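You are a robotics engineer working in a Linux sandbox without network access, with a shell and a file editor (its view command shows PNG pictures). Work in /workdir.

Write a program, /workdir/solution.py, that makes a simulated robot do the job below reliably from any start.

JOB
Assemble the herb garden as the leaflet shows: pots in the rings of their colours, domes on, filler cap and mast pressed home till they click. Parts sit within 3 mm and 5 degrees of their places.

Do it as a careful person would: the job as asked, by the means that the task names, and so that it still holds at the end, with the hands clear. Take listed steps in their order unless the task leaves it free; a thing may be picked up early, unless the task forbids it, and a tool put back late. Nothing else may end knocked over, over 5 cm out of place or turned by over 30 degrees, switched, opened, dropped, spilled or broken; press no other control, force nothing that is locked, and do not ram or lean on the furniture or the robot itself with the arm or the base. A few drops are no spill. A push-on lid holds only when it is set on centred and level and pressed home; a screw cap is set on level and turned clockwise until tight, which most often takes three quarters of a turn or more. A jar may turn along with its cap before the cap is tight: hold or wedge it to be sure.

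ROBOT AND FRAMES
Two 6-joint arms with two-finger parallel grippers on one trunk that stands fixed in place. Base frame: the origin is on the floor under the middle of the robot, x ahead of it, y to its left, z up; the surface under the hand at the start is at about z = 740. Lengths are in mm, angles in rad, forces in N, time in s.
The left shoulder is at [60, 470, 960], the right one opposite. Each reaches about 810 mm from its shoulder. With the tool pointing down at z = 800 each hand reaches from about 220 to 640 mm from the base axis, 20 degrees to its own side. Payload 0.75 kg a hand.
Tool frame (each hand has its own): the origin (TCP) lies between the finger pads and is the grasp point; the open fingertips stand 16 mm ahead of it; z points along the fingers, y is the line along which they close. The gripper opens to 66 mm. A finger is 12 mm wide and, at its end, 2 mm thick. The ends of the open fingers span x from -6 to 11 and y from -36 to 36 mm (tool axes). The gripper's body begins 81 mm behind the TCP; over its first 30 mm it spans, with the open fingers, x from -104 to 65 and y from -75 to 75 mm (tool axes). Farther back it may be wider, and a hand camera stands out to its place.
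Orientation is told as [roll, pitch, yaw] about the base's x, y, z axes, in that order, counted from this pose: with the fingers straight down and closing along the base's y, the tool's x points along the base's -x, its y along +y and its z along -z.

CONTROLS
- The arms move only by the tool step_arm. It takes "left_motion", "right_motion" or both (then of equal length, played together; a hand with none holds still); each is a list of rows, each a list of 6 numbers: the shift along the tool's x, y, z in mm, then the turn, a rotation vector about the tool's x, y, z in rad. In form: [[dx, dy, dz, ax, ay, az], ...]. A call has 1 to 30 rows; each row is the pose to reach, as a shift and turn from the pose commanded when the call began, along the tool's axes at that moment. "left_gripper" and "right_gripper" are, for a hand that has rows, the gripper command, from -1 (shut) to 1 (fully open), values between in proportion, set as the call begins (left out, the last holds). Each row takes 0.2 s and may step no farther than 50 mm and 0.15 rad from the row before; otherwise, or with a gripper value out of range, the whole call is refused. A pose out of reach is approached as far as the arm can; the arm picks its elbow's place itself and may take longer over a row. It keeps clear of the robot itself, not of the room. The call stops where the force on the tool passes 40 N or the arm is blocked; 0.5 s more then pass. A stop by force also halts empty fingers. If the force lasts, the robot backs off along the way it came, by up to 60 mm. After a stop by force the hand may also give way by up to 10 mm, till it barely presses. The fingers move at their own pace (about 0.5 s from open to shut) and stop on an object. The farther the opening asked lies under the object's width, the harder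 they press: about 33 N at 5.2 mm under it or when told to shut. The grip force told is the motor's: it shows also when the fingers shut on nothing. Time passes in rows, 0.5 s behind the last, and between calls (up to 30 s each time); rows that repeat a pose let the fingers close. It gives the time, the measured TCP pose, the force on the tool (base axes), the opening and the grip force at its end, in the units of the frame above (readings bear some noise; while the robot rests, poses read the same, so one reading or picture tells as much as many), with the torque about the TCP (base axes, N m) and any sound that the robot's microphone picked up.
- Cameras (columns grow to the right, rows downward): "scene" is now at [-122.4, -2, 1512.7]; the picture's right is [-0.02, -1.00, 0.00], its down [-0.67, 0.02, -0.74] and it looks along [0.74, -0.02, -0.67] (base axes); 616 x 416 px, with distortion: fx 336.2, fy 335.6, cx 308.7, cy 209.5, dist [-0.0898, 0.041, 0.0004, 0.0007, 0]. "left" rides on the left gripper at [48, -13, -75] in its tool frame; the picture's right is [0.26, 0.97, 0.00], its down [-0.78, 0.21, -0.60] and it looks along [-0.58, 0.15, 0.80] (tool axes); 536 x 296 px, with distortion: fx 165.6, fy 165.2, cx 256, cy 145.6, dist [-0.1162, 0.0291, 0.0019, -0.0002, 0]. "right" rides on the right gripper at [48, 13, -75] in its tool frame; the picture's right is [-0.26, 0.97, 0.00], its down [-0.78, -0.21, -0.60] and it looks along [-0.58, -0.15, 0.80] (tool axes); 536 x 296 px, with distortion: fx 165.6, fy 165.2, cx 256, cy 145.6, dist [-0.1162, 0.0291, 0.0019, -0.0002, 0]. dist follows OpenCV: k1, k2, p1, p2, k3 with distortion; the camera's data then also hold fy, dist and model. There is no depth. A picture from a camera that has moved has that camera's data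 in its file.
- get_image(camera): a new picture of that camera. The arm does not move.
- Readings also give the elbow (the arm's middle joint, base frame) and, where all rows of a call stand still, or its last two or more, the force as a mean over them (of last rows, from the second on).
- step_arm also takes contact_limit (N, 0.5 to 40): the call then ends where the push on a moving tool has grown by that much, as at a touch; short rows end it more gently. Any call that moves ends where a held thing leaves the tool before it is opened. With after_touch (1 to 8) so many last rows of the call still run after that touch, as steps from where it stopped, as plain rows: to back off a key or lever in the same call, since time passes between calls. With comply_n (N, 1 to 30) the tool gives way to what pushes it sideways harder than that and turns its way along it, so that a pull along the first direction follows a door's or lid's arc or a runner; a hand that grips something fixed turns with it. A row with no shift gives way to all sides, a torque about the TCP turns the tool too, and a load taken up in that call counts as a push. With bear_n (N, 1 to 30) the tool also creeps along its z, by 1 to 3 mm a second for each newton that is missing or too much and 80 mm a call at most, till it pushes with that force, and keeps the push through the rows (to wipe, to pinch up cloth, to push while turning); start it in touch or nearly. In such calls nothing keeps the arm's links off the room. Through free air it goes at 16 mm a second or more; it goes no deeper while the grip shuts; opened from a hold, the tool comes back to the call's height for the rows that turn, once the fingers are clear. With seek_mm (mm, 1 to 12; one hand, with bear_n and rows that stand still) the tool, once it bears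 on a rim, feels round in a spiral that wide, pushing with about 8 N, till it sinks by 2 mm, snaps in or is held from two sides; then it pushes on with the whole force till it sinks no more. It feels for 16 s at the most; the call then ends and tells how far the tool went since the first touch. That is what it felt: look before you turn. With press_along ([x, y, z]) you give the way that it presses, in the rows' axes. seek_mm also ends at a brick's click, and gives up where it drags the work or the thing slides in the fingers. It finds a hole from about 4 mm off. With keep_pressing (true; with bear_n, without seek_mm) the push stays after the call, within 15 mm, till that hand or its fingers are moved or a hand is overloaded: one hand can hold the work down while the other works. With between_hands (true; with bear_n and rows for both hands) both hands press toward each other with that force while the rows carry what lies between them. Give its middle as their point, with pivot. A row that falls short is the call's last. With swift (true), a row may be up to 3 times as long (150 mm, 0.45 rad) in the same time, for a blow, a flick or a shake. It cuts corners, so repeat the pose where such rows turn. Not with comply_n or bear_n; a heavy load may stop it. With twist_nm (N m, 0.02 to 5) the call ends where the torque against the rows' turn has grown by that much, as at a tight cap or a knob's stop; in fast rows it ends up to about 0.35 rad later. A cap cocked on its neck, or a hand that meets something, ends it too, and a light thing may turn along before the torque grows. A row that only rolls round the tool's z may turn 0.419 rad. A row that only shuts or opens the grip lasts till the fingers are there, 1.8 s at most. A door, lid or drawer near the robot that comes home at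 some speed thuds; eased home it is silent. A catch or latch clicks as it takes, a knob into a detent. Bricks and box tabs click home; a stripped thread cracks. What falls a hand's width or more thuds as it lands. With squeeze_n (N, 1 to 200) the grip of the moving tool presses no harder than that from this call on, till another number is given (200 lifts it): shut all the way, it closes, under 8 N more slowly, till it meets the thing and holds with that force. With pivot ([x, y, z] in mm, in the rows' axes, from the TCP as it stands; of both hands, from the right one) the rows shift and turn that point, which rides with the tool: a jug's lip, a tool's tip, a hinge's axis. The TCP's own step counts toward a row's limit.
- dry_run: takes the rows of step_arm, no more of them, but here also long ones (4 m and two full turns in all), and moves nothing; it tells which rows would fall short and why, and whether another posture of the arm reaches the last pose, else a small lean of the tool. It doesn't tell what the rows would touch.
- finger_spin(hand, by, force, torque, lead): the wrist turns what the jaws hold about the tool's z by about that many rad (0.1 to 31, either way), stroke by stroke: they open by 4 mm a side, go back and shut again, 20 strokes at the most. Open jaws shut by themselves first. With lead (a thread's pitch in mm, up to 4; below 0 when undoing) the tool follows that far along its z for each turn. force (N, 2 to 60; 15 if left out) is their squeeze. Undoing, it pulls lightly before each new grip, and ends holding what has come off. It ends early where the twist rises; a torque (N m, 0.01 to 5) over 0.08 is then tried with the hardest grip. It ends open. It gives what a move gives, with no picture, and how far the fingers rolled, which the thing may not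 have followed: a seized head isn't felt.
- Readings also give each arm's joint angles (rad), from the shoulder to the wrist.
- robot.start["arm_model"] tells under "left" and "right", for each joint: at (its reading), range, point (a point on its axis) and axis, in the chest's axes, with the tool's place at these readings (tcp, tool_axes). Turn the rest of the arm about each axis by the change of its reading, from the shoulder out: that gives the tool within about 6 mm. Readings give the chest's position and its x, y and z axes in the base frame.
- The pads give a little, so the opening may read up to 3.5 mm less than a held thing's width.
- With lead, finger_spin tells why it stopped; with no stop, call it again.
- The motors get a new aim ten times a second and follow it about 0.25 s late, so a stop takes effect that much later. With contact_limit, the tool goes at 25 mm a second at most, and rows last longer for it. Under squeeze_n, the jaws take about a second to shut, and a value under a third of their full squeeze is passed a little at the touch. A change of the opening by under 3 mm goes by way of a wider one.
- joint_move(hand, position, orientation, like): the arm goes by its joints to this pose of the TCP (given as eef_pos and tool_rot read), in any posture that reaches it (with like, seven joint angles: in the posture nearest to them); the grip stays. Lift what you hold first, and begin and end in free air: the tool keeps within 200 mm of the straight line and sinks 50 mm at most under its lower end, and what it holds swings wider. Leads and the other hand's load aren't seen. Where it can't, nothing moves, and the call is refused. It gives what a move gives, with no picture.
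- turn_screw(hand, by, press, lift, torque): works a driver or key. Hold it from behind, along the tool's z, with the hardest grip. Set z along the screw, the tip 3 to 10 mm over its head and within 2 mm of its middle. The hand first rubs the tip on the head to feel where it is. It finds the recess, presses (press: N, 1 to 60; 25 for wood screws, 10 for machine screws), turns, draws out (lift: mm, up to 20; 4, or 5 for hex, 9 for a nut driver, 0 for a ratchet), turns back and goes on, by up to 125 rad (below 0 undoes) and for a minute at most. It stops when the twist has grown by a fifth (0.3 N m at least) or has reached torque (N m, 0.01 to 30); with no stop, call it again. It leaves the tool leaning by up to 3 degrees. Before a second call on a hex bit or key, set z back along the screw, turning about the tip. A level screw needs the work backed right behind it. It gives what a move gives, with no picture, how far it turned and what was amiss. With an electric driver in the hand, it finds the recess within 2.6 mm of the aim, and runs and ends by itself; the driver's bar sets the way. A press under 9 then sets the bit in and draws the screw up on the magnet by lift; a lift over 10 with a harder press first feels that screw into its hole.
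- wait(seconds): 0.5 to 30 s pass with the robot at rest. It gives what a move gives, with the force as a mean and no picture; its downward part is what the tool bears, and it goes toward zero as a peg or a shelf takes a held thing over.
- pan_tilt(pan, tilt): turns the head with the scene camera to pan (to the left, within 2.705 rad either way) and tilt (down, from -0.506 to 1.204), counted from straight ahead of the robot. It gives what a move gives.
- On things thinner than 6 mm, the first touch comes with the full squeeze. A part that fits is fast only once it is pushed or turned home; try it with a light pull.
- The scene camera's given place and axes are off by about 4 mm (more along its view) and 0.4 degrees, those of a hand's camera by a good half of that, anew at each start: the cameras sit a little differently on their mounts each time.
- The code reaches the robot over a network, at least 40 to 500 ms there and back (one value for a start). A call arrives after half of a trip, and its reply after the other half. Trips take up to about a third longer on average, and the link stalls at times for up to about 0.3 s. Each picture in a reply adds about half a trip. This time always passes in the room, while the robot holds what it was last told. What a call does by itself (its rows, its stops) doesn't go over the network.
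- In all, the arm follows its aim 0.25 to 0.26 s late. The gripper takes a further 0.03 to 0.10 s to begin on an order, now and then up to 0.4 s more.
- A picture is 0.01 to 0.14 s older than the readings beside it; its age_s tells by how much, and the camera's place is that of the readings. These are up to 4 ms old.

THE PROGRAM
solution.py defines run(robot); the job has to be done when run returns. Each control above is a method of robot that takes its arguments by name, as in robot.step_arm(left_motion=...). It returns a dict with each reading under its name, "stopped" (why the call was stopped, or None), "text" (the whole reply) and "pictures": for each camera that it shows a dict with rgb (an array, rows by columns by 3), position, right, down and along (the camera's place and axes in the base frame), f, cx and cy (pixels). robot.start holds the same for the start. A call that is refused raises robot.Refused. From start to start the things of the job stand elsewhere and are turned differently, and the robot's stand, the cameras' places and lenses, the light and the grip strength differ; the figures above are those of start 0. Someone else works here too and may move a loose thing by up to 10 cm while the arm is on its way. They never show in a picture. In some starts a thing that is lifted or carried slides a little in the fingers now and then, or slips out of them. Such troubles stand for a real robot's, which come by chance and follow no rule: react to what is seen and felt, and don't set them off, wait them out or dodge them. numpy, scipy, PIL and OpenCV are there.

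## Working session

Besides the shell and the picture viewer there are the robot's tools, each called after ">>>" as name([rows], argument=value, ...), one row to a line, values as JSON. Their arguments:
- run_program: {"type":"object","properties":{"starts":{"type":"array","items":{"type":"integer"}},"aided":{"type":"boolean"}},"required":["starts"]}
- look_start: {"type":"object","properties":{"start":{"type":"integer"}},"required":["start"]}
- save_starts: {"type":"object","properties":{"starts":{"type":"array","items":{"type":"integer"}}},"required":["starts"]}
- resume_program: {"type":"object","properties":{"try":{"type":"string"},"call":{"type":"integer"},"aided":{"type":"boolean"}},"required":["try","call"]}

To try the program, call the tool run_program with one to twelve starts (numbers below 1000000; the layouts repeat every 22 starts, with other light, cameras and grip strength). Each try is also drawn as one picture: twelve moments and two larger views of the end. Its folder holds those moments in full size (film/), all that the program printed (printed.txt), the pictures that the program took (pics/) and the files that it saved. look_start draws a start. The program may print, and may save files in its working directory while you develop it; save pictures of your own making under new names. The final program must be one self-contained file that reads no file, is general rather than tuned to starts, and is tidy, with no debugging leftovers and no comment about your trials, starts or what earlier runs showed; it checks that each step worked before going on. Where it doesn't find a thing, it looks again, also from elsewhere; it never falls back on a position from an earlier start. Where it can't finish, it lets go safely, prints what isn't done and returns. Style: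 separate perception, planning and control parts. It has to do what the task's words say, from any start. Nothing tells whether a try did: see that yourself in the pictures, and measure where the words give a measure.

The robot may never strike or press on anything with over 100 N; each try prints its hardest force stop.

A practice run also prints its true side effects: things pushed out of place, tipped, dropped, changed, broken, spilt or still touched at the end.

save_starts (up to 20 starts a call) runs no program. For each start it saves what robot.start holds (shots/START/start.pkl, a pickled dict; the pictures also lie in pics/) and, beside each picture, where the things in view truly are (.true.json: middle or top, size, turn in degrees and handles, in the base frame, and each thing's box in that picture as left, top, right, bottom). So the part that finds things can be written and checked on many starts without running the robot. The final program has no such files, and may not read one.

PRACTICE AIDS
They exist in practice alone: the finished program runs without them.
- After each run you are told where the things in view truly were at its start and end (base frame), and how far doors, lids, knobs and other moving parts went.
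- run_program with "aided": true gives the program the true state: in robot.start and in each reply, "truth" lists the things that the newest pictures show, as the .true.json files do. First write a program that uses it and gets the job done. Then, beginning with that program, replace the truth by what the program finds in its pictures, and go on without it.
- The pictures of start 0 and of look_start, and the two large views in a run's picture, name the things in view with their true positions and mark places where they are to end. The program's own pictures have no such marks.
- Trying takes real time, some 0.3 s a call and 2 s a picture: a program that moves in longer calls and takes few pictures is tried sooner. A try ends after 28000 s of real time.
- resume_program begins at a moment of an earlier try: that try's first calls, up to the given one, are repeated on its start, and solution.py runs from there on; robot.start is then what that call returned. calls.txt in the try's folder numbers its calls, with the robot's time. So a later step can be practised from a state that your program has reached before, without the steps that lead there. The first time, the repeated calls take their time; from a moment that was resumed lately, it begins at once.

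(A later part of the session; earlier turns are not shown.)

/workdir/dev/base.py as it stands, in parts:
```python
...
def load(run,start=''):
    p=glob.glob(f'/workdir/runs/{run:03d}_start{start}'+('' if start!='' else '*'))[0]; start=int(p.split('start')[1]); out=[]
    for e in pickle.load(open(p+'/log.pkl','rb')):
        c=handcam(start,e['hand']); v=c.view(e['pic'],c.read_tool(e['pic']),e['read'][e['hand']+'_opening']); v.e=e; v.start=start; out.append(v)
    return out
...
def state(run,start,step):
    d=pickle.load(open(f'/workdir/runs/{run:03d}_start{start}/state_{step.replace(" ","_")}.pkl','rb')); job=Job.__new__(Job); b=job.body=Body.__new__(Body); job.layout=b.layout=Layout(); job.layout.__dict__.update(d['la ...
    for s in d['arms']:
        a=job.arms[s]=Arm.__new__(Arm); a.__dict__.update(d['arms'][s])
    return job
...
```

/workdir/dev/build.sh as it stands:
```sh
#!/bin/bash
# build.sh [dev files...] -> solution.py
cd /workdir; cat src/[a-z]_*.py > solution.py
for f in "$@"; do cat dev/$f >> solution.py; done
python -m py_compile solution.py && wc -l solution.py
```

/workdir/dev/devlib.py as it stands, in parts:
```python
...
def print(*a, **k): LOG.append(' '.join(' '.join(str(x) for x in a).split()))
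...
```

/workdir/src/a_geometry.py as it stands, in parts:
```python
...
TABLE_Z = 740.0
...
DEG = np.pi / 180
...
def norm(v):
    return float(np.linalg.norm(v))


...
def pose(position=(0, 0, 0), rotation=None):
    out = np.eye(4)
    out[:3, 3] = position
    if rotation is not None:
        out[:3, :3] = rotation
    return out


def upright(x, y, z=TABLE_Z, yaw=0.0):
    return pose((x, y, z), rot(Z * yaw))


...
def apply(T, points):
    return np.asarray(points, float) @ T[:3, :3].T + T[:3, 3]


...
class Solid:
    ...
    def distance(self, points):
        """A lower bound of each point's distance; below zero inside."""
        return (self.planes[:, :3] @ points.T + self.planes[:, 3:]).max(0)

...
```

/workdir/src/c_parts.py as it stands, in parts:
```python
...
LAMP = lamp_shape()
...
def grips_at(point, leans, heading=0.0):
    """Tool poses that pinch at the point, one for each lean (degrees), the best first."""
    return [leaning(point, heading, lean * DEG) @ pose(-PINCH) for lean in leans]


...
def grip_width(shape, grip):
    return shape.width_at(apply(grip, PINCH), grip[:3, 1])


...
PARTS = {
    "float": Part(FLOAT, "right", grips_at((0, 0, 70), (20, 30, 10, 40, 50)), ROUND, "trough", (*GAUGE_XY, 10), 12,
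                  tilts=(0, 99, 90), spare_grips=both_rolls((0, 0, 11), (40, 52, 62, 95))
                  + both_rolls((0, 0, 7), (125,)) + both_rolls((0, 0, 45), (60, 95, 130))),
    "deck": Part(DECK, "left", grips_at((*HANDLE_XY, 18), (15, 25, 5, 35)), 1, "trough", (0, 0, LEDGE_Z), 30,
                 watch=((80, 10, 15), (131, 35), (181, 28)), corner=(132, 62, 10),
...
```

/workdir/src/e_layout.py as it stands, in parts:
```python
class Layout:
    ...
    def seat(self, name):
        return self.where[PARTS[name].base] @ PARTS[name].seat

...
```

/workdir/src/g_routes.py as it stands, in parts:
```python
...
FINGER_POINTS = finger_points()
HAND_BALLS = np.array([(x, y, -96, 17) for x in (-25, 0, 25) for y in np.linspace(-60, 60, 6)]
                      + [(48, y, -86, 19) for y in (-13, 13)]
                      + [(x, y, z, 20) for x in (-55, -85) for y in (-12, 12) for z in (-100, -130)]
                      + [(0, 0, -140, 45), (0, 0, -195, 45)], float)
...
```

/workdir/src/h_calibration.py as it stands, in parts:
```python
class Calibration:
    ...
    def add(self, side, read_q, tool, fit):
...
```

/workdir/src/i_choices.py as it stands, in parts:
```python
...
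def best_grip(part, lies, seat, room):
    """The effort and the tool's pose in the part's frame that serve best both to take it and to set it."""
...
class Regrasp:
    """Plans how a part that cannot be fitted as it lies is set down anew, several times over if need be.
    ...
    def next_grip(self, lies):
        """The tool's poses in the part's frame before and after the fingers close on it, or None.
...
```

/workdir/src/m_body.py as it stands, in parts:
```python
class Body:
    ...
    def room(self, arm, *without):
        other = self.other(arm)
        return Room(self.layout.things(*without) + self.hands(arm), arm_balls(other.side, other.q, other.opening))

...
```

>>> run_program(starts=[433,414,415,416,417,418], aided=true)

```text
start 433: the program ran to its end; ended at 1185 s after 705 calls; force stops 0; side effects: none; picture: runs/056_start433/film.png
truly, at the start (base frame, mm): herb trough middle [540.0, -7.0, 776.0], turned -84.0 degrees; float gauge middle [443.0, -237.0, 781.0], turned -130.0 degrees; pot deck middle [516.0, 340.0, 755.0], turned -84.0 degrees; basil pot middle [357.0, -402.0, 777.0], turned -99.0 degrees; seedling dome middle [493.0, -436.0, 761.0], turned -114.0 degrees; thyme pot middle [522.0, -215.0, 777.0], turned -79.0 degrees; seedling dome middle [636.0, -348.0, 761.0], turned -54.0 degrees; sage pot middle [356.0, -209.0, 777.0], turned -109.0 degrees; seedling dome middle [660.0, -463.0, 761.0], turned -93.0 degrees; grow lamp middle [758.0, 276.0, 755.0], turned -111.0 degrees; filler cap middle [542.0, -306.0, 748.0], turned -87.0 degrees; lamp mast middle [628.0, -238.0, 863.0], turned -74.0 degrees; mast holder middle [628.0, -238.0, 760.0], turned -74.0 degrees
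truly, at the end (base frame, mm): herb trough middle [373.0, -1.0, 776.0], turned -90.0 degrees; float gauge middle [385.0, -105.0, 791.0], turned -130.0 degrees; pot deck middle [356.0, 0.0, 817.0], turned -90.0 degrees; basil pot middle [369.0, 92.0, 799.0], turned -28.0 degrees; seedling dome middle [368.0, 91.0, 834.0], turned -4.0 degrees; thyme pot middle [369.0, 26.0, 799.0], turned -38.0 degrees; seedling dome middle [369.0, 26.0, 834.0], turned 75.0 degrees; sage pot middle [369.0, -40.0, 799.0], turned -93.0 degrees; seedling dome middle [370.0, -40.0, 834.0], turned -33.0 degrees; grow lamp middle [766.0, 278.0, 755.0], turned -111.0 degrees; filler cap middle [328.0, -104.0, 817.0], turned 60.0 degrees; lamp mast middle [443.0, 0.0, 877.0], turned 0.0 degrees
failed: ['lamp']

start 414: the program ran to its end; ended at 1030 s after 669 calls; force stops 0; side effects: none; picture: runs/056_start414/film.png
truly, at the start (base frame, mm): herb trough middle [544.0, -37.0, 776.0], turned -86.0 degrees; float gauge middle [513.0, -242.0, 781.0], turned -88.0 degrees; pot deck middle [484.0, 295.0, 755.0], turned -107.0 degrees; basil pot middle [369.0, -289.0, 777.0], turned -84.0 degrees; seedling dome middle [446.0, -460.0, 761.0], turned -56.0 degrees; thyme pot middle [600.0, -227.0, 777.0], turned -94.0 degrees; seedling dome middle [644.0, -350.0, 761.0], turned -77.0 degrees; sage pot middle [451.0, -325.0, 777.0], turned -84.0 degrees; seedling dome middle [526.0, -428.0, 761.0], turned -90.0 degrees; grow lamp middle [686.0, 322.0, 755.0], turned -98.0 degrees; filler cap middle [524.0, -297.0, 748.0], turned -87.0 degrees; lamp mast middle [693.0, -228.0, 863.0], turned -89.0 degrees; mast holder middle [693.0, -228.0, 760.0], turned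 -89.0 degrees
truly, at the end (base frame, mm): herb trough middle [382.0, -16.0, 776.0], turned -102.0 degrees; float gauge middle [371.0, -120.0, 791.0], turned -69.0 degrees; pot deck middle [365.0, -12.0, 817.0], turned -102.0 degrees; basil pot middle [398.0, 75.0, 799.0], turned 3.0 degrees; seedling dome middle [397.0, 74.0, 834.0], turned -144.0 degrees; thyme pot middle [385.0, 10.0, 799.0], turned -48.0 degrees; seedling dome middle [384.0, 9.0, 834.0], turned -48.0 degrees; sage pot middle [371.0, -53.0, 799.0], turned -54.0 degrees; seedling dome middle [370.0, -54.0, 834.0], turned 63.0 degrees; grow lamp middle [412.0, -22.0, 976.0], turned -102.0 degrees; filler cap middle [316.0, -108.0, 817.0], turned -55.0 degrees; lamp mast middle [450.0, -31.0, 877.0], turned -12.0 degrees
failed: []

start 415: the program ran to its end; ended at 819 s after 566 calls; force stops 0; side effects: none; picture: runs/056_start415/film.png
truly, at the start (base frame, mm): herb trough middle [549.0, -37.0, 776.0], turned -103.0 degrees; float gauge middle [466.0, -257.0, 781.0], turned -104.0 degrees; pot deck middle [394.0, 291.0, 755.0], turned -87.0 degrees; basil pot middle [463.0, -412.0, 777.0], turned -89.0 degrees; seedling dome middle [539.0, -440.0, 761.0], turned -93.0 degrees; thyme pot middle [556.0, -241.0, 777.0], turned -88.0 degrees; seedling dome middle [675.0, -331.0, 761.0], turned -87.0 degrees; sage pot middle [382.0, -276.0, 777.0], turned -105.0 degrees; seedling dome middle [611.0, -453.0, 761.0], turned -66.0 degrees; grow lamp middle [556.0, 321.0, 755.0], turned -94.0 degrees; filler cap middle [560.0, -312.0, 748.0], turned -84.0 degrees; lamp mast middle [652.0, -254.0, 863.0], turned -90.0 degrees; mast holder middle [652.0, -254.0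, 760.0], turned -90.0 degrees
truly, at the end (base frame, mm): herb trough middle [373.0, -27.0, 776.0], turned -114.0 degrees; float gauge middle [341.0, -127.0, 791.0], turned -81.0 degrees; pot deck middle [357.0, -19.0, 817.0], turned -114.0 degrees; basil pot middle [407.0, 59.0, 799.0], turned 8.0 degrees; seedling dome middle [379.0, -2.0, 834.0], turned -38.0 degrees; thyme pot middle [380.0, -2.0, 799.0], turned -55.0 degrees; seedling dome middle [354.0, -62.0, 834.0], turned -84.0 degrees; sage pot middle [354.0, -61.0, 799.0], turned -83.0 degrees; seedling dome middle [406.0, 59.0, 834.0], turned 0.0 degrees; grow lamp middle [400.0, -40.0, 976.0], turned -114.0 degrees; filler cap middle [289.0, -103.0, 817.0], turned -93.0 degrees; lamp mast middle [437.0, -56.0, 877.0], turned -24.0 degrees
failed: []

start 416: the program ran to its end; ended at 1525 s after 1018 calls; force stops 0; side effects: none; picture: runs/056_start416/film.png
truly, at the start (base frame, mm): herb trough middle [575.0, -39.0, 776.0], turned -93.0 degrees; float gauge middle [418.0, -190.0, 781.0], turned -90.0 degrees; pot deck middle [430.0, 308.0, 755.0], turned -85.0 degrees; basil pot middle [360.0, -323.0, 777.0], turned -96.0 degrees; seedling dome middle [421.0, -465.0, 761.0], turned -98.0 degrees; thyme pot middle [547.0, -273.0, 777.0], turned -95.0 degrees; seedling dome middle [627.0, -356.0, 761.0], turned -81.0 degrees; sage pot middle [451.0, -304.0, 777.0], turned -67.0 degrees; seedling dome middle [661.0, -462.0, 761.0], turned -95.0 degrees; grow lamp middle [603.0, 264.0, 755.0], turned -82.0 degrees; filler cap middle [493.0, -391.0, 748.0], turned -77.0 degrees; lamp mast middle [641.0, -241.0, 863.0], turned -102.0 degrees; mast holder middle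 [641.0, -241.0, 760.0], turned -102.0 degrees
truly, at the end (base frame, mm): herb trough middle [382.0, -18.0, 776.0], turned -103.0 degrees; float gauge middle [370.0, -122.0, 791.0], turned 5.0 degrees; pot deck middle [365.0, -14.0, 817.0], turned -103.0 degrees; basil pot middle [399.0, 73.0, 799.0], turned 7.0 degrees; seedling dome middle [399.0, 73.0, 834.0], turned 37.0 degrees; thyme pot middle [384.0, 9.0, 799.0], turned -74.0 degrees; seedling dome middle [385.0, 9.0, 834.0], turned 46.0 degrees; sage pot middle [370.0, -57.0, 799.0], turned -36.0 degrees; seedling dome middle [370.0, -57.0, 834.0], turned -45.0 degrees; grow lamp middle [412.0, -24.0, 976.0], turned -103.0 degrees; filler cap middle [315.0, -109.0, 817.0], turned -17.0 degrees; lamp mast middle [450.0, -33.0, 877.0], turned 167.0 degrees
failed: []

start 417: the program ran to its end; ended at 1658 s after 1034 calls; force stops 0; side effects: none; picture: runs/056_start417/film.png
truly, at the start (base frame, mm): herb trough middle [499.0, -17.0, 776.0], turned -76.0 degrees; float gauge middle [325.0, -158.0, 781.0], turned -91.0 degrees; pot deck middle [478.0, 298.0, 755.0], turned -100.0 degrees; basil pot middle [378.0, -398.0, 777.0], turned -96.0 degrees; seedling dome middle [463.0, -465.0, 761.0], turned -62.0 degrees; thyme pot middle [553.0, -227.0, 777.0], turned -91.0 degrees; seedling dome middle [701.0, -354.0, 761.0], turned -64.0 degrees; sage pot middle [378.0, -323.0, 777.0], turned -84.0 degrees; seedling dome middle [655.0, -461.0, 761.0], turned -107.0 degrees; grow lamp middle [658.0, 328.0, 755.0], turned -102.0 degrees; filler cap middle [538.0, -308.0, 748.0], turned -112.0 degrees; lamp mast middle [643.0, -267.0, 863.0], turned -91.0 degrees; mast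 holder middle [643.0, -267.0, 760.0], turned -91.0 degrees
truly, at the end (base frame, mm): herb trough middle [380.0, 6.0, 776.0], turned -89.0 degrees; float gauge middle [392.0, -97.0, 791.0], turned -107.0 degrees; pot deck middle [362.0, 7.0, 817.0], turned -89.0 degrees; basil pot middle [374.0, 98.0, 799.0], turned -124.0 degrees; seedling dome middle [374.0, 98.0, 834.0], turned -134.0 degrees; thyme pot middle [375.0, 32.0, 799.0], turned -45.0 degrees; seedling dome middle [375.0, -34.0, 834.0], turned -17.0 degrees; sage pot middle [375.0, -34.0, 799.0], turned -101.0 degrees; seedling dome middle [375.0, 32.0, 834.0], turned -45.0 degrees; grow lamp middle [410.0, 8.0, 976.0], turned -91.0 degrees; filler cap middle [335.0, -98.0, 817.0], turned -48.0 degrees; lamp mast middle [449.0, 7.0, 877.0], turned -91.0 degrees; mast holder middle [640.0, -269.0, 760.0], turned -89.0 degrees
failed: []

start 418: the program ran to its end; ended at 893 s after 594 calls; force stops 0; side effects: none; picture: runs/056_start418/film.png
truly, at the start (base frame, mm): herb trough middle [563.0, -26.0, 776.0], turned -98.0 degrees; float gauge middle [408.0, -164.0, 781.0], turned -105.0 degrees; pot deck middle [441.0, 296.0, 755.0], turned -93.0 degrees; basil pot middle [372.0, -375.0, 777.0], turned -56.0 degrees; seedling dome middle [463.0, -443.0, 761.0], turned -100.0 degrees; thyme pot middle [526.0, -246.0, 777.0], turned -81.0 degrees; seedling dome middle [644.0, -340.0, 761.0], turned -78.0 degrees; sage pot middle [384.0, -263.0, 777.0], turned -54.0 degrees; seedling dome middle [626.0, -438.0, 761.0], turned -52.0 degrees; grow lamp middle [619.0, 284.0, 755.0], turned -72.0 degrees; filler cap middle [466.0, -332.0, 748.0], turned -66.0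 degrees; lamp mast middle [626.0, -256.0, 863.0], turned -82.0 degrees; mast holder middle [626.0, -256.0, 760.0], turned -82.0 degrees
truly, at the end (base frame, mm): herb trough middle [380.0, -16.0, 776.0], turned -103.0 degrees; float gauge middle [369.0, -119.0, 791.0], turned -116.0 degrees; pot deck middle [362.0, -12.0, 817.0], turned -103.0 degrees; basil pot middle [395.0, 75.0, 799.0], turned -84.0 degrees; seedling dome middle [379.0, 10.0, 834.0], turned -71.0 degrees; thyme pot middle [380.0, 10.0, 799.0], turned -45.0 degrees; seedling dome middle [365.0, -54.0, 834.0], turned -76.0 degrees; sage pot middle [366.0, -54.0, 799.0], turned -38.0 degrees; seedling dome middle [394.0, 74.0, 834.0], turned 10.0 degrees; grow lamp middle [410.0, -22.0, 976.0], turned -103.0 degrees; filler cap middle [312.0, -107.0, 817.0], turned 63.0 degrees; lamp mast middle [448.0, -31.0, 877.0], turned -13.0 degrees; mast holder middle [626.0, -256.0, 760.0], turned -83.0 degrees
failed: []
```

```bash
cd /workdir/dev; awk '/== lamp:/{f=1} f' ../runs/056_start433/log.txt | cut -c1-190 | head -30; for s in 433 414 415 416 417 418; do echo "--- $s"; grep -E "DROPPED|attempt|While|put down" ../runs/056_start$s/log.txt | grep -v ": drop" | grep -v "has slipped" | sed -E 's/from \[[^]]*\]//' | cut -c1-120; done
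```

```text
== lamp: call 675, t=1120
REGRIP forced skew [-11.2 -0. -14. ] at [ 0. -33.5 14. ] lean in part 55
lamp, attempt 1: the left arm cannot reach there
SETBACK lamp 0.96/158 | lamp 0.88/157 | lamp 0.82/143 | lamp 0.78/130
== lamp1: call 689, t=1148
v284 search ['trough', 'lamp', 'holder'] missing []
lamp, attempt 2: no way to hold the lamp
SETBACK
== lamp2: call 692, t=1155
v285 search ['trough', 'holder', 'lamp'] missing []
lamp, attempt 3: no way to hold the lamp
SETBACK
== lamp3: call 695, t=1163
v286 search ['trough', 'holder', 'lamp'] missing []
lamp, attempt 4: no way to hold the lamp
SETBACK
== lamp4: call 698, t=1170
v287 search ['trough', 'holder', 'lamp'] missing []
lamp, attempt 5: no way to hold the lamp
SETBACK
== lamp5: call 701, t=1178
v288 search ['trough', 'holder', 'lamp'] missing []
lamp, attempt 6: no way to hold the lamp
SETBACK
failed: ['lamp']
{'float': 'TRUE [0. 0.5 0. ] tilt 0', 'deck': 'TRUE [-1. 1.5 0. ] tilt 0', 'cap': 'TRUE [-1. 1.5 0.2] tilt 0', 'green pot': 'TRUE [-2.2 1.35 -0.5 ] tilt 0', 'yellow pot': 'TRUE [-2.2 1.35 -0
real 815 s
--- 433
DROPPED cap  [([542.0, -333.0, 748.0], 180)]
put down [('cap', '(587 -409 758) tilt 90')] lean 54
green pot, attempt 1: the green pot is not where it was
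DROPPED green pot  [([441.0, -372.0, 766.0], 80)]
DROPPED yellow pot  [([516.0, -260.0, 777.0], 0)]
DROPPED green dome  [([479.0, -570.0, 761.0], 0), ([636.0, -348.0, 761.0], 0), ([660.0, -463.0, 761.0], 0)]
DROPPED yellow dome  [([368.0, 91.0, 834.0], 0), ([423.0, -208.0, 761.0], 180), ([660.0, -463.0, 761.0], 0)]
put down [('yellow dome', '(438 -407 764) tilt 90')] lean 32
lamp, attempt 1: the left arm cannot reach there
lamp, attempt 2: no way to hold the lamp
lamp, attempt 3: no way to hold the lamp
lamp, attempt 4: no way to hold the lamp
lamp, attempt 5: no way to hold the lamp
lamp, attempt 6: no way to hold the lamp
--- 414
DROPPED green pot  [([461.0, -198.0, 766.0], 80)]
green pot, attempt 2: the fingers did not close on the green pot
put down [('green pot', '(637 -412 740) tilt 0')] lean 64
DROPPED green dome  [([612.0, -541.0, 764.0], 90), ([644.0, -350.0, 761.0], 0), ([526.0, -428.0, 761.0], 0)]
put down [('green dome', '(525 -216 740) tilt 0')] lean 50
DROPPED yellow dome  [([397.0, 74.0, 834.0], 0), ([633.0, -388.0, 761.0], 0), ([526.0, -428.0, 761.0], 0)]
DROPPED purple dome  [([397.0, 74.0, 834.0], 0), ([384.0, 9.0, 834.0], 0), ([525.0, -531.0, 761.0], 180)]
put down [('purple dome', '(488 -402 764) tilt 90')] lean 32
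DROPPED lamp  [([672.0, 318.0, 755.0], 0)]
--- 415
DROPPED green dome  [([539.0, -440.0, 761.0], 0), ([675.0, -331.0, 761.0], 0), ([564.0, -277.0, 761.0], 0)]
DROPPED yellow dome  [([506.0, -310.0, 761.0], 0), ([675.0, -331.0, 761.0], 0), ([407.0, 59.0, 834.0], 0)]
DROPPED mast  [([619.0, -226.0, 895.0], 2)]
DROPPED lamp  [([591.0, 287.0, 755.0], 0)]
--- 416
DROPPED float  [([396.0, -270.0, 751.0], 100)]
put down [('float', '(307 -98 758) tilt 99')] lean 24
float, attempt 2: stopped in row 12 (right hand): the held thing left the tool; the commanded pose is now the measured o
put down [('float', '(292 -292 758) tilt 99')] lean 48
put down [('float', '(346 -24 740) tilt 0')] lean 61
DROPPED cap  [([455.0, -376.0, 748.0], 180)]
put down [('cap', '(538 -431 758) tilt 90')] lean 57
put down [('cap', '(542 -415 758) tilt 90')] lean 0
DROPPED green dome  [([318.0, -308.0, 761.0], 0), ([627.0, -356.0, 761.0], 0), ([661.0, -462.0, 761.0], 0)]
green dome, attempt 2: the right arm cannot reach there
put down [('green dome', '(497 -171 740) tilt 0')] lean 8
DROPPED yellow dome  [([400.0, 73.0, 834.0], 0), ([482.0, -339.0, 764.0], 90), ([661.0, -462.0, 761.0], 0)]
DROPPED purple dome  [([400.0, 74.0, 834.0], 0), ([385.0, 9.0, 834.0], 0), ([625.0, -490.0, 761.0], 0)]
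DROPPED mast  [([506.0, -178.0, 748.0], 90)]
put down [('mast', '(410 -207 748) tilt 90')] lean 1
DROPPED lamp  [([606.0, 255.0, 755.0], 0)]
--- 417
DROPPED deck  [([423.0, 310.0, 755.0], 0)]
deck, attempt 2: the deck does not go in
DROPPED cap  [([458.0, -184.0, 748.0], 180)]
put down [('cap', '(535 -382 758) tilt 90')] lean 55
put down [('cap', '(415 -227 740) tilt 0')] lean 58
DROPPED yellow pot  [([567.0, -212.0, 766.0], 80)]
yellow pot, attempt 2: the fingers did not close on the yellow pot
put down [('yellow pot', '(538 -459 759) tilt 80')] lean 30
DROPPED purple pot  [([221.0, -527.0, 766.0], 80)]
DROPPED green dome  [([325.0, -400.0, 761.0], 180), ([701.0, -354.0, 761.0], 0), ([655.0, -461.0, 761.0], 0)]
put down [('green dome', '(425 -454 764) tilt 90')] lean 55
DROPPED mast  [([575.0, -182.0, 855.0], 4)]
mast, attempt 2: the mast does not line up with its seat
mast, attempt 3: no clear way for the right arm
put down [('mast', '(539 -143 740) tilt 0')] lean 35
put down [('mast', '(438 -547 748) tilt 90')] lean 38
mast, attempt 4: the mast does not go in
DROPPED lamp  [([740.0, 310.0, 755.0], 0)]
--- 418
DROPPED cap  [([487.0, -324.0, 758.0], 90)]
put down [('cap', '(388 -429 758) tilt 90')] lean 3
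cap, attempt 2: the deck is not where it was
DROPPED yellow pot  [([479.0, -206.0, 766.0], 80)]
DROPPED yellow dome  [([398.0, -303.0, 761.0], 0), ([644.0, -340.0, 761.0], 0), ([394.0, 74.0, 834.0], 0)]
```

```bash
cd /workdir/dev; grep -n -A22 "^def lamp" ../src/c_parts.py; grep -n "^PINCH\|^FINGERTIP\|^HAND =" ../src/*.py; cat > reach.py <<'E'
from base import *
j=state(55,411,'lamp'); name=sys.argv[1]; part=PARTS[name]; arm=j.arms[part.hand]; seat=j.layout.seat(name); room=j.body.room(arm,name,'leaflet','holder',*(['mast'] if name!='lamp' else []))
if len(sys.argv)>2: part.spare_grips+=eval(sys.argv[2])
R=Regrasp(part,seat,room)
for yaw in ((-58,-75,-90,-100,-111,-125) if name=='lamp' else (-110,-90,-75) if name=='mast' else (0,)):
    row=[]
    for x in range(700,861,20):
        T=upright(x,280,TABLE_Z,yaw*DEG)@pose((0,39.5,0)) if name=='lamp' else upright(x,-250 if name=='mast' else -370,TABLE_Z+8*(name=='mast'),yaw*DEG)
        if best_grip(part,T,seat,room)[0]<np.inf: row.append('  ok'); continue
        r=R.next_grip(T)
        row.append('   -' if r is None else '%3d%s'%([np.allclose(r[1],t@g,atol=1e-3) for g in R.grips for t in part.turns].index(True)//len(part.turns),' ' if np.allclose(*r) else 's'))
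    print('%5d'%yaw,*row,flush=True)
E
python reach.py lamp; python reach.py "green dome"; python reach.py mast
```

```text
173:def lamp_shape():
174-    """The lamp's origin lies at the mouth of the hole in its collar."""
175-    shape = Shape(3.0)
176-    shape.block((-110.5, 110.5), (-94.7, -54.2), (0, 16.2), "dark", rounding=4.7)
177-    shape.block((-16, 16), (-16, 16), (0, 30), "dark", weight=2)
178-    shape.block((-11.8, 11.8), (-58.5, -13.5), (0, 18), "dark", rounding=1)
179-    shape.rectangle((-6.8, 6.8), (-6.8, 6.8), 30, "dark", weight=2)
180-    shape.circle(5.8, 16.6, "bright", centre=(87, -74.5))
181-    shape.rectangle((-101, 101), (-87, -62), -0.3, "bright")
182-    along = np.linspace(-102, 102, 8)
183-    shape.mark("black", 2, lattice(along, (-86, -64), (10,)))
184-    shape.mark("black", 1, lattice((-7, 7), (-34, -9, 9), (16,)))
185-    shape.mark("black", -2, lattice(along, (-115,), (8,)), lattice((-90, -50, 50, 90), (-24, 11), (8,)),
186-               lattice((-128, 128), (-74,), (8,)))
187-    return shape
188-
189-
190-def block_shape(*solids):
191-    shape = Shape(1.0)
192-    shape.solids += solids
193-    return shape
194-
195-
../src/c_parts.py:213:PINCH = np.array([3.0, 0, 9.0])
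../src/c_parts.py:214:FINGERTIP = np.array([8.0, 0, 15.6])
../src/f_kinematics.py:10:HAND = 200.0
  -58   ok   ok   ok   5s   5s   5s    -    -    -
  -75   ok   ok   2s   4s   5s    -    -    -    -
  -90   ok   ok   ok  19s    -    -    -    -    -
 -100   ok   ok   ok  19     -    -    -    -    -
 -111   ok   ok   ok  19     -    -    -    -    -
 -125   ok   ok   ok  19s    -    -    -    -    -
    0   ok   ok   ok   ok   6     -    -    -    -
 -110   ok   ok   ok   3s   3s   4s    -    -    -
  -90   ok   ok   ok   ok   ok   4s    -    -    -
  -75   ok   ok   ok   ok   ok   4s    -    -    -
```

```bash
cd /workdir/dev; echo neck; python reach.py lamp "grips_at((0,-30.5,15),(62,),np.pi/2)+grips_at((0,-36,15),(62,),np.pi/2)+grips_at((0,-42,15),(62,68),np.pi/2)+grips_at((0,-8,25),(60,68),np.pi/2)" > o1.txt & python reach.py lamp "grips_at((-90,-74.5,11),(40,55),0)+grips_at((90,-74.5,11),(40,55),np.pi)" > o2.txt; wait; cat o1.txt; echo ends; cat o2.txt; python - <<'E'
from base import *
p=PARTS['lamp']; print(len(p.grips)+len(p.spare_grips))
for pt,lean in (((0,-33.5,14),55),((0,-30.5,15),62),((0,-36,15),62),((0,-42,15),62),((0,-42,15),68),((0,-8,25),60),((0,-8,25),68),((0,-10,22),62),((0,-10,22),68),((0,-10,22),72)):
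    g=grips_at(pt,(lean,),np.pi/2)[0]; op=grip_width(LAMP,g); f=FINGER_POINTS+Y*op/2; P=apply(g,np.vstack([f,f*(1,-1,1)])); B=apply(g,HAND_BALLS[:,:3])
    print(pt,lean,op,'bar gap %.1f'%LAMP.solids[0].distance(P).min(),'table',P[:,2].min().round(1),(B[:,2]-HAND_BALLS[:,3]).min().round(1))
E
```

```text
neck
  -58   ok   ok   ok   5s   5s   5s    -    -    -
  -75   ok   ok  32   32s   5s    -    -    -    -
  -90   ok   ok   ok  32     -    -    -    -    -
 -100   ok   ok   ok  19     -    -    -    -    -
 -111   ok   ok   ok  19     -    -    -    -    -
 -125   ok   ok   ok  32     -    -    -    -    -
ends
  -58   ok   ok   ok  31   31   30s  30s    -    -
  -75   ok   ok   2s  30s   5s  30s    -    -    -
  -90   ok   ok   ok  19s    -    -    -    -    -
 -100   ok   ok   ok  19     -    -    -    -    -
 -111   ok   ok   ok  19     -    -    -    -    -
 -125   ok   ok   ok  19s    -    -    -    -    -
30
(0, -33.5, 14) 55 22.5 bar gap 1.3 table 4.9 12.6
(0, -30.5, 15) 62 22.5 bar gap 0.6 table 6.2 0.9
(0, -36, 15) 62 22.5 bar gap -0.7 table 6.2 0.9
(0, -42, 15) 62 22.5 bar gap -2.6 table 6.2 0.9
(0, -42, 15) 68 22.5 bar gap -3.7 table 6.5 -10.1
(0, -8, 25) 60 31.5 bar gap 14.7 table 16.1 14.5
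(0, -8, 25) 68 31.5 bar gap 9.4 table 16.5 -0.1
(0, -10, 22) 62 31.5 bar gap 10.3 table 13.2 7.9
(0, -10, 22) 68 31.5 bar gap 7.4 table 13.5 -3.1
(0, -10, 22) 72 31.5 bar gap 4.5 table 13.8 -10.4
```

```bash
cd /workdir/dev; cat > moves.py <<'E'
import glob,pickle,numpy as np
seen=set()
for r in sorted(glob.glob('/workdir/runs/0[2-5]*')):
    try: S=sorted((pickle.load(open(f,'rb'))|{'n':f.split('state_')[1][:-4]} for f in glob.glob(r+'/state_*.pkl')),key=lambda d:d['call'])
    except Exception: continue
    for a,b in zip(S[1:],S[2:]):
        A,B=a['layout']['where'],b['layout']['where']
        for n in A:
            if n in B and n not in b['layout'].get('handled',()) and not (n=='trough' and a['n'].startswith('draw')):
                d=np.linalg.norm((A[n]-B[n])[:2,3])
                if 25<d<130 and (r.split('_')[1],n) not in seen:
                    seen.add((r.split('_')[1],n)); s=np.array([60,470 if n in('deck','lamp') else -470]); print(r[-12:],n,A[n][:2,3].round(),B[n][:2,3].round(),'d %.0f'%d,'radius %.0f -> %.0f'%(np.linalg.norm(A[n][:2,3]-s),np.linalg.norm(B[n][:2,3]-s)))
E
python moves.py; grep -h "attempt 1.*not where it was" ../runs/0[2-5]*/printed.txt | sed 's/.*: //' | sort | uniq -c; grep -l "attempt 1: the lamp is not where" ../runs/0[2-5]*/printed.txt; ls ../runs/*/log.pkl | wc -l
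```

```text
s/020_start6 float [ 516. -236.] [ 500. -154.] d 84 radius 513 -> 542
022_start101 float [ 452. -236.] [ 464. -121.] d 116 radius 457 -> 535
022_start106 float [ 509. -238.] [ 556. -137.] d 111 radius 505 -> 597
022_start107 purple dome [ 610. -453.] [ 554. -523.] d 90 radius 550 -> 496
027_start309 purple pot [ 476. -306.] [ 509. -311.] d 33 radius 447 -> 476
031_start335 yellow pot [ 554. -243.] [ 491. -268.] d 67 radius 543 -> 476
032_start339 lamp [679. 271.] [677. 322.] d 51 radius 650 -> 635
035_start370 holder [ 721. -223.] [ 693. -227.] d 28 radius 706 -> 678
038_start398 purple pot [ 468. -304.] [ 522. -368.] d 83 radius 440 -> 473
040_start408 holder [ 618. -270.] [ 608. -297.] d 28 radius 592 -> 575
52_start1035 green dome [ 443. -404.] [ 548. -460.] d 119 radius 389 -> 488
056_start416 purple pot [ 451. -302.] [ 423. -398.] d 100 radius 426 -> 370
      4 the cap is not where it was
     10 the deck is not where it was
      6 the green dome is not where it was
      4 the green pot is not where it was
      3 the lamp is not where it was
      2 the mast is not where it was
      1 the mast's holder is not where it was
      5 the purple dome is not where it was
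      3 the purple pot is not where it was
      3 the trough is not where it was
      2 the yellow dome is not where it was
      4 the yellow pot is not where it was
../runs/027_start301/printed.txt
../runs/028_start320/printed.txt
../runs/034_start345/printed.txt
43
```

```bash
cd /workdir/dev; ./build.sh; python unused.py; cd ..; awk 'length>120{print FILENAME": "FNR}' solution.py; grep -n -i -E "truth|pickle|open\(|start [0-9]|run [0-9]|debug|todo|trial" solution.py | grep -v is_open; grep -n "print(" solution.py; head -22 solution.py; cat src/z_run.py; cp -r src src_run057; cp solution.py solution_run057.py
```

```text
2396 solution.py
default never set likely_starts count
default never set clear_spots count
unused __len__
unused __call__
789:        trials = leaders[:, None] + scale * draws[::30]
790:        leaders = trials[np.arange(12), merit(trials.reshape(-1, 6)).reshape(12, -1).argmax(1)]
2359:                print(f"While backing off: {setback}")
2371:                print(f"{title}, attempt {attempt}: {setback}")
2392:        print("Not done: " + ", ".join(undone) if undone else "The herb garden is assembled.")
"""Assembles the herb garden: float, deck, filler cap, pots, domes, mast, lamp.

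The file has five parts: geometry, part models, perception, planning, control.
Lengths are in mm and angles in rad. A pose is a 4 x 4 matrix.
"""
import itertools
import re
from contextlib import suppress
from functools import cached_property, partial

import cv2
import numpy as np
from numpy.linalg import inv
from scipy.linalg import block_diag
from scipy.spatial import ConvexHull
from scipy.spatial.distance import cdist
from scipy.spatial.transform import Rotation

# ======================================================================
# Geometry
# ======================================================================



def run(robot):
    Job(robot).assemble()
```

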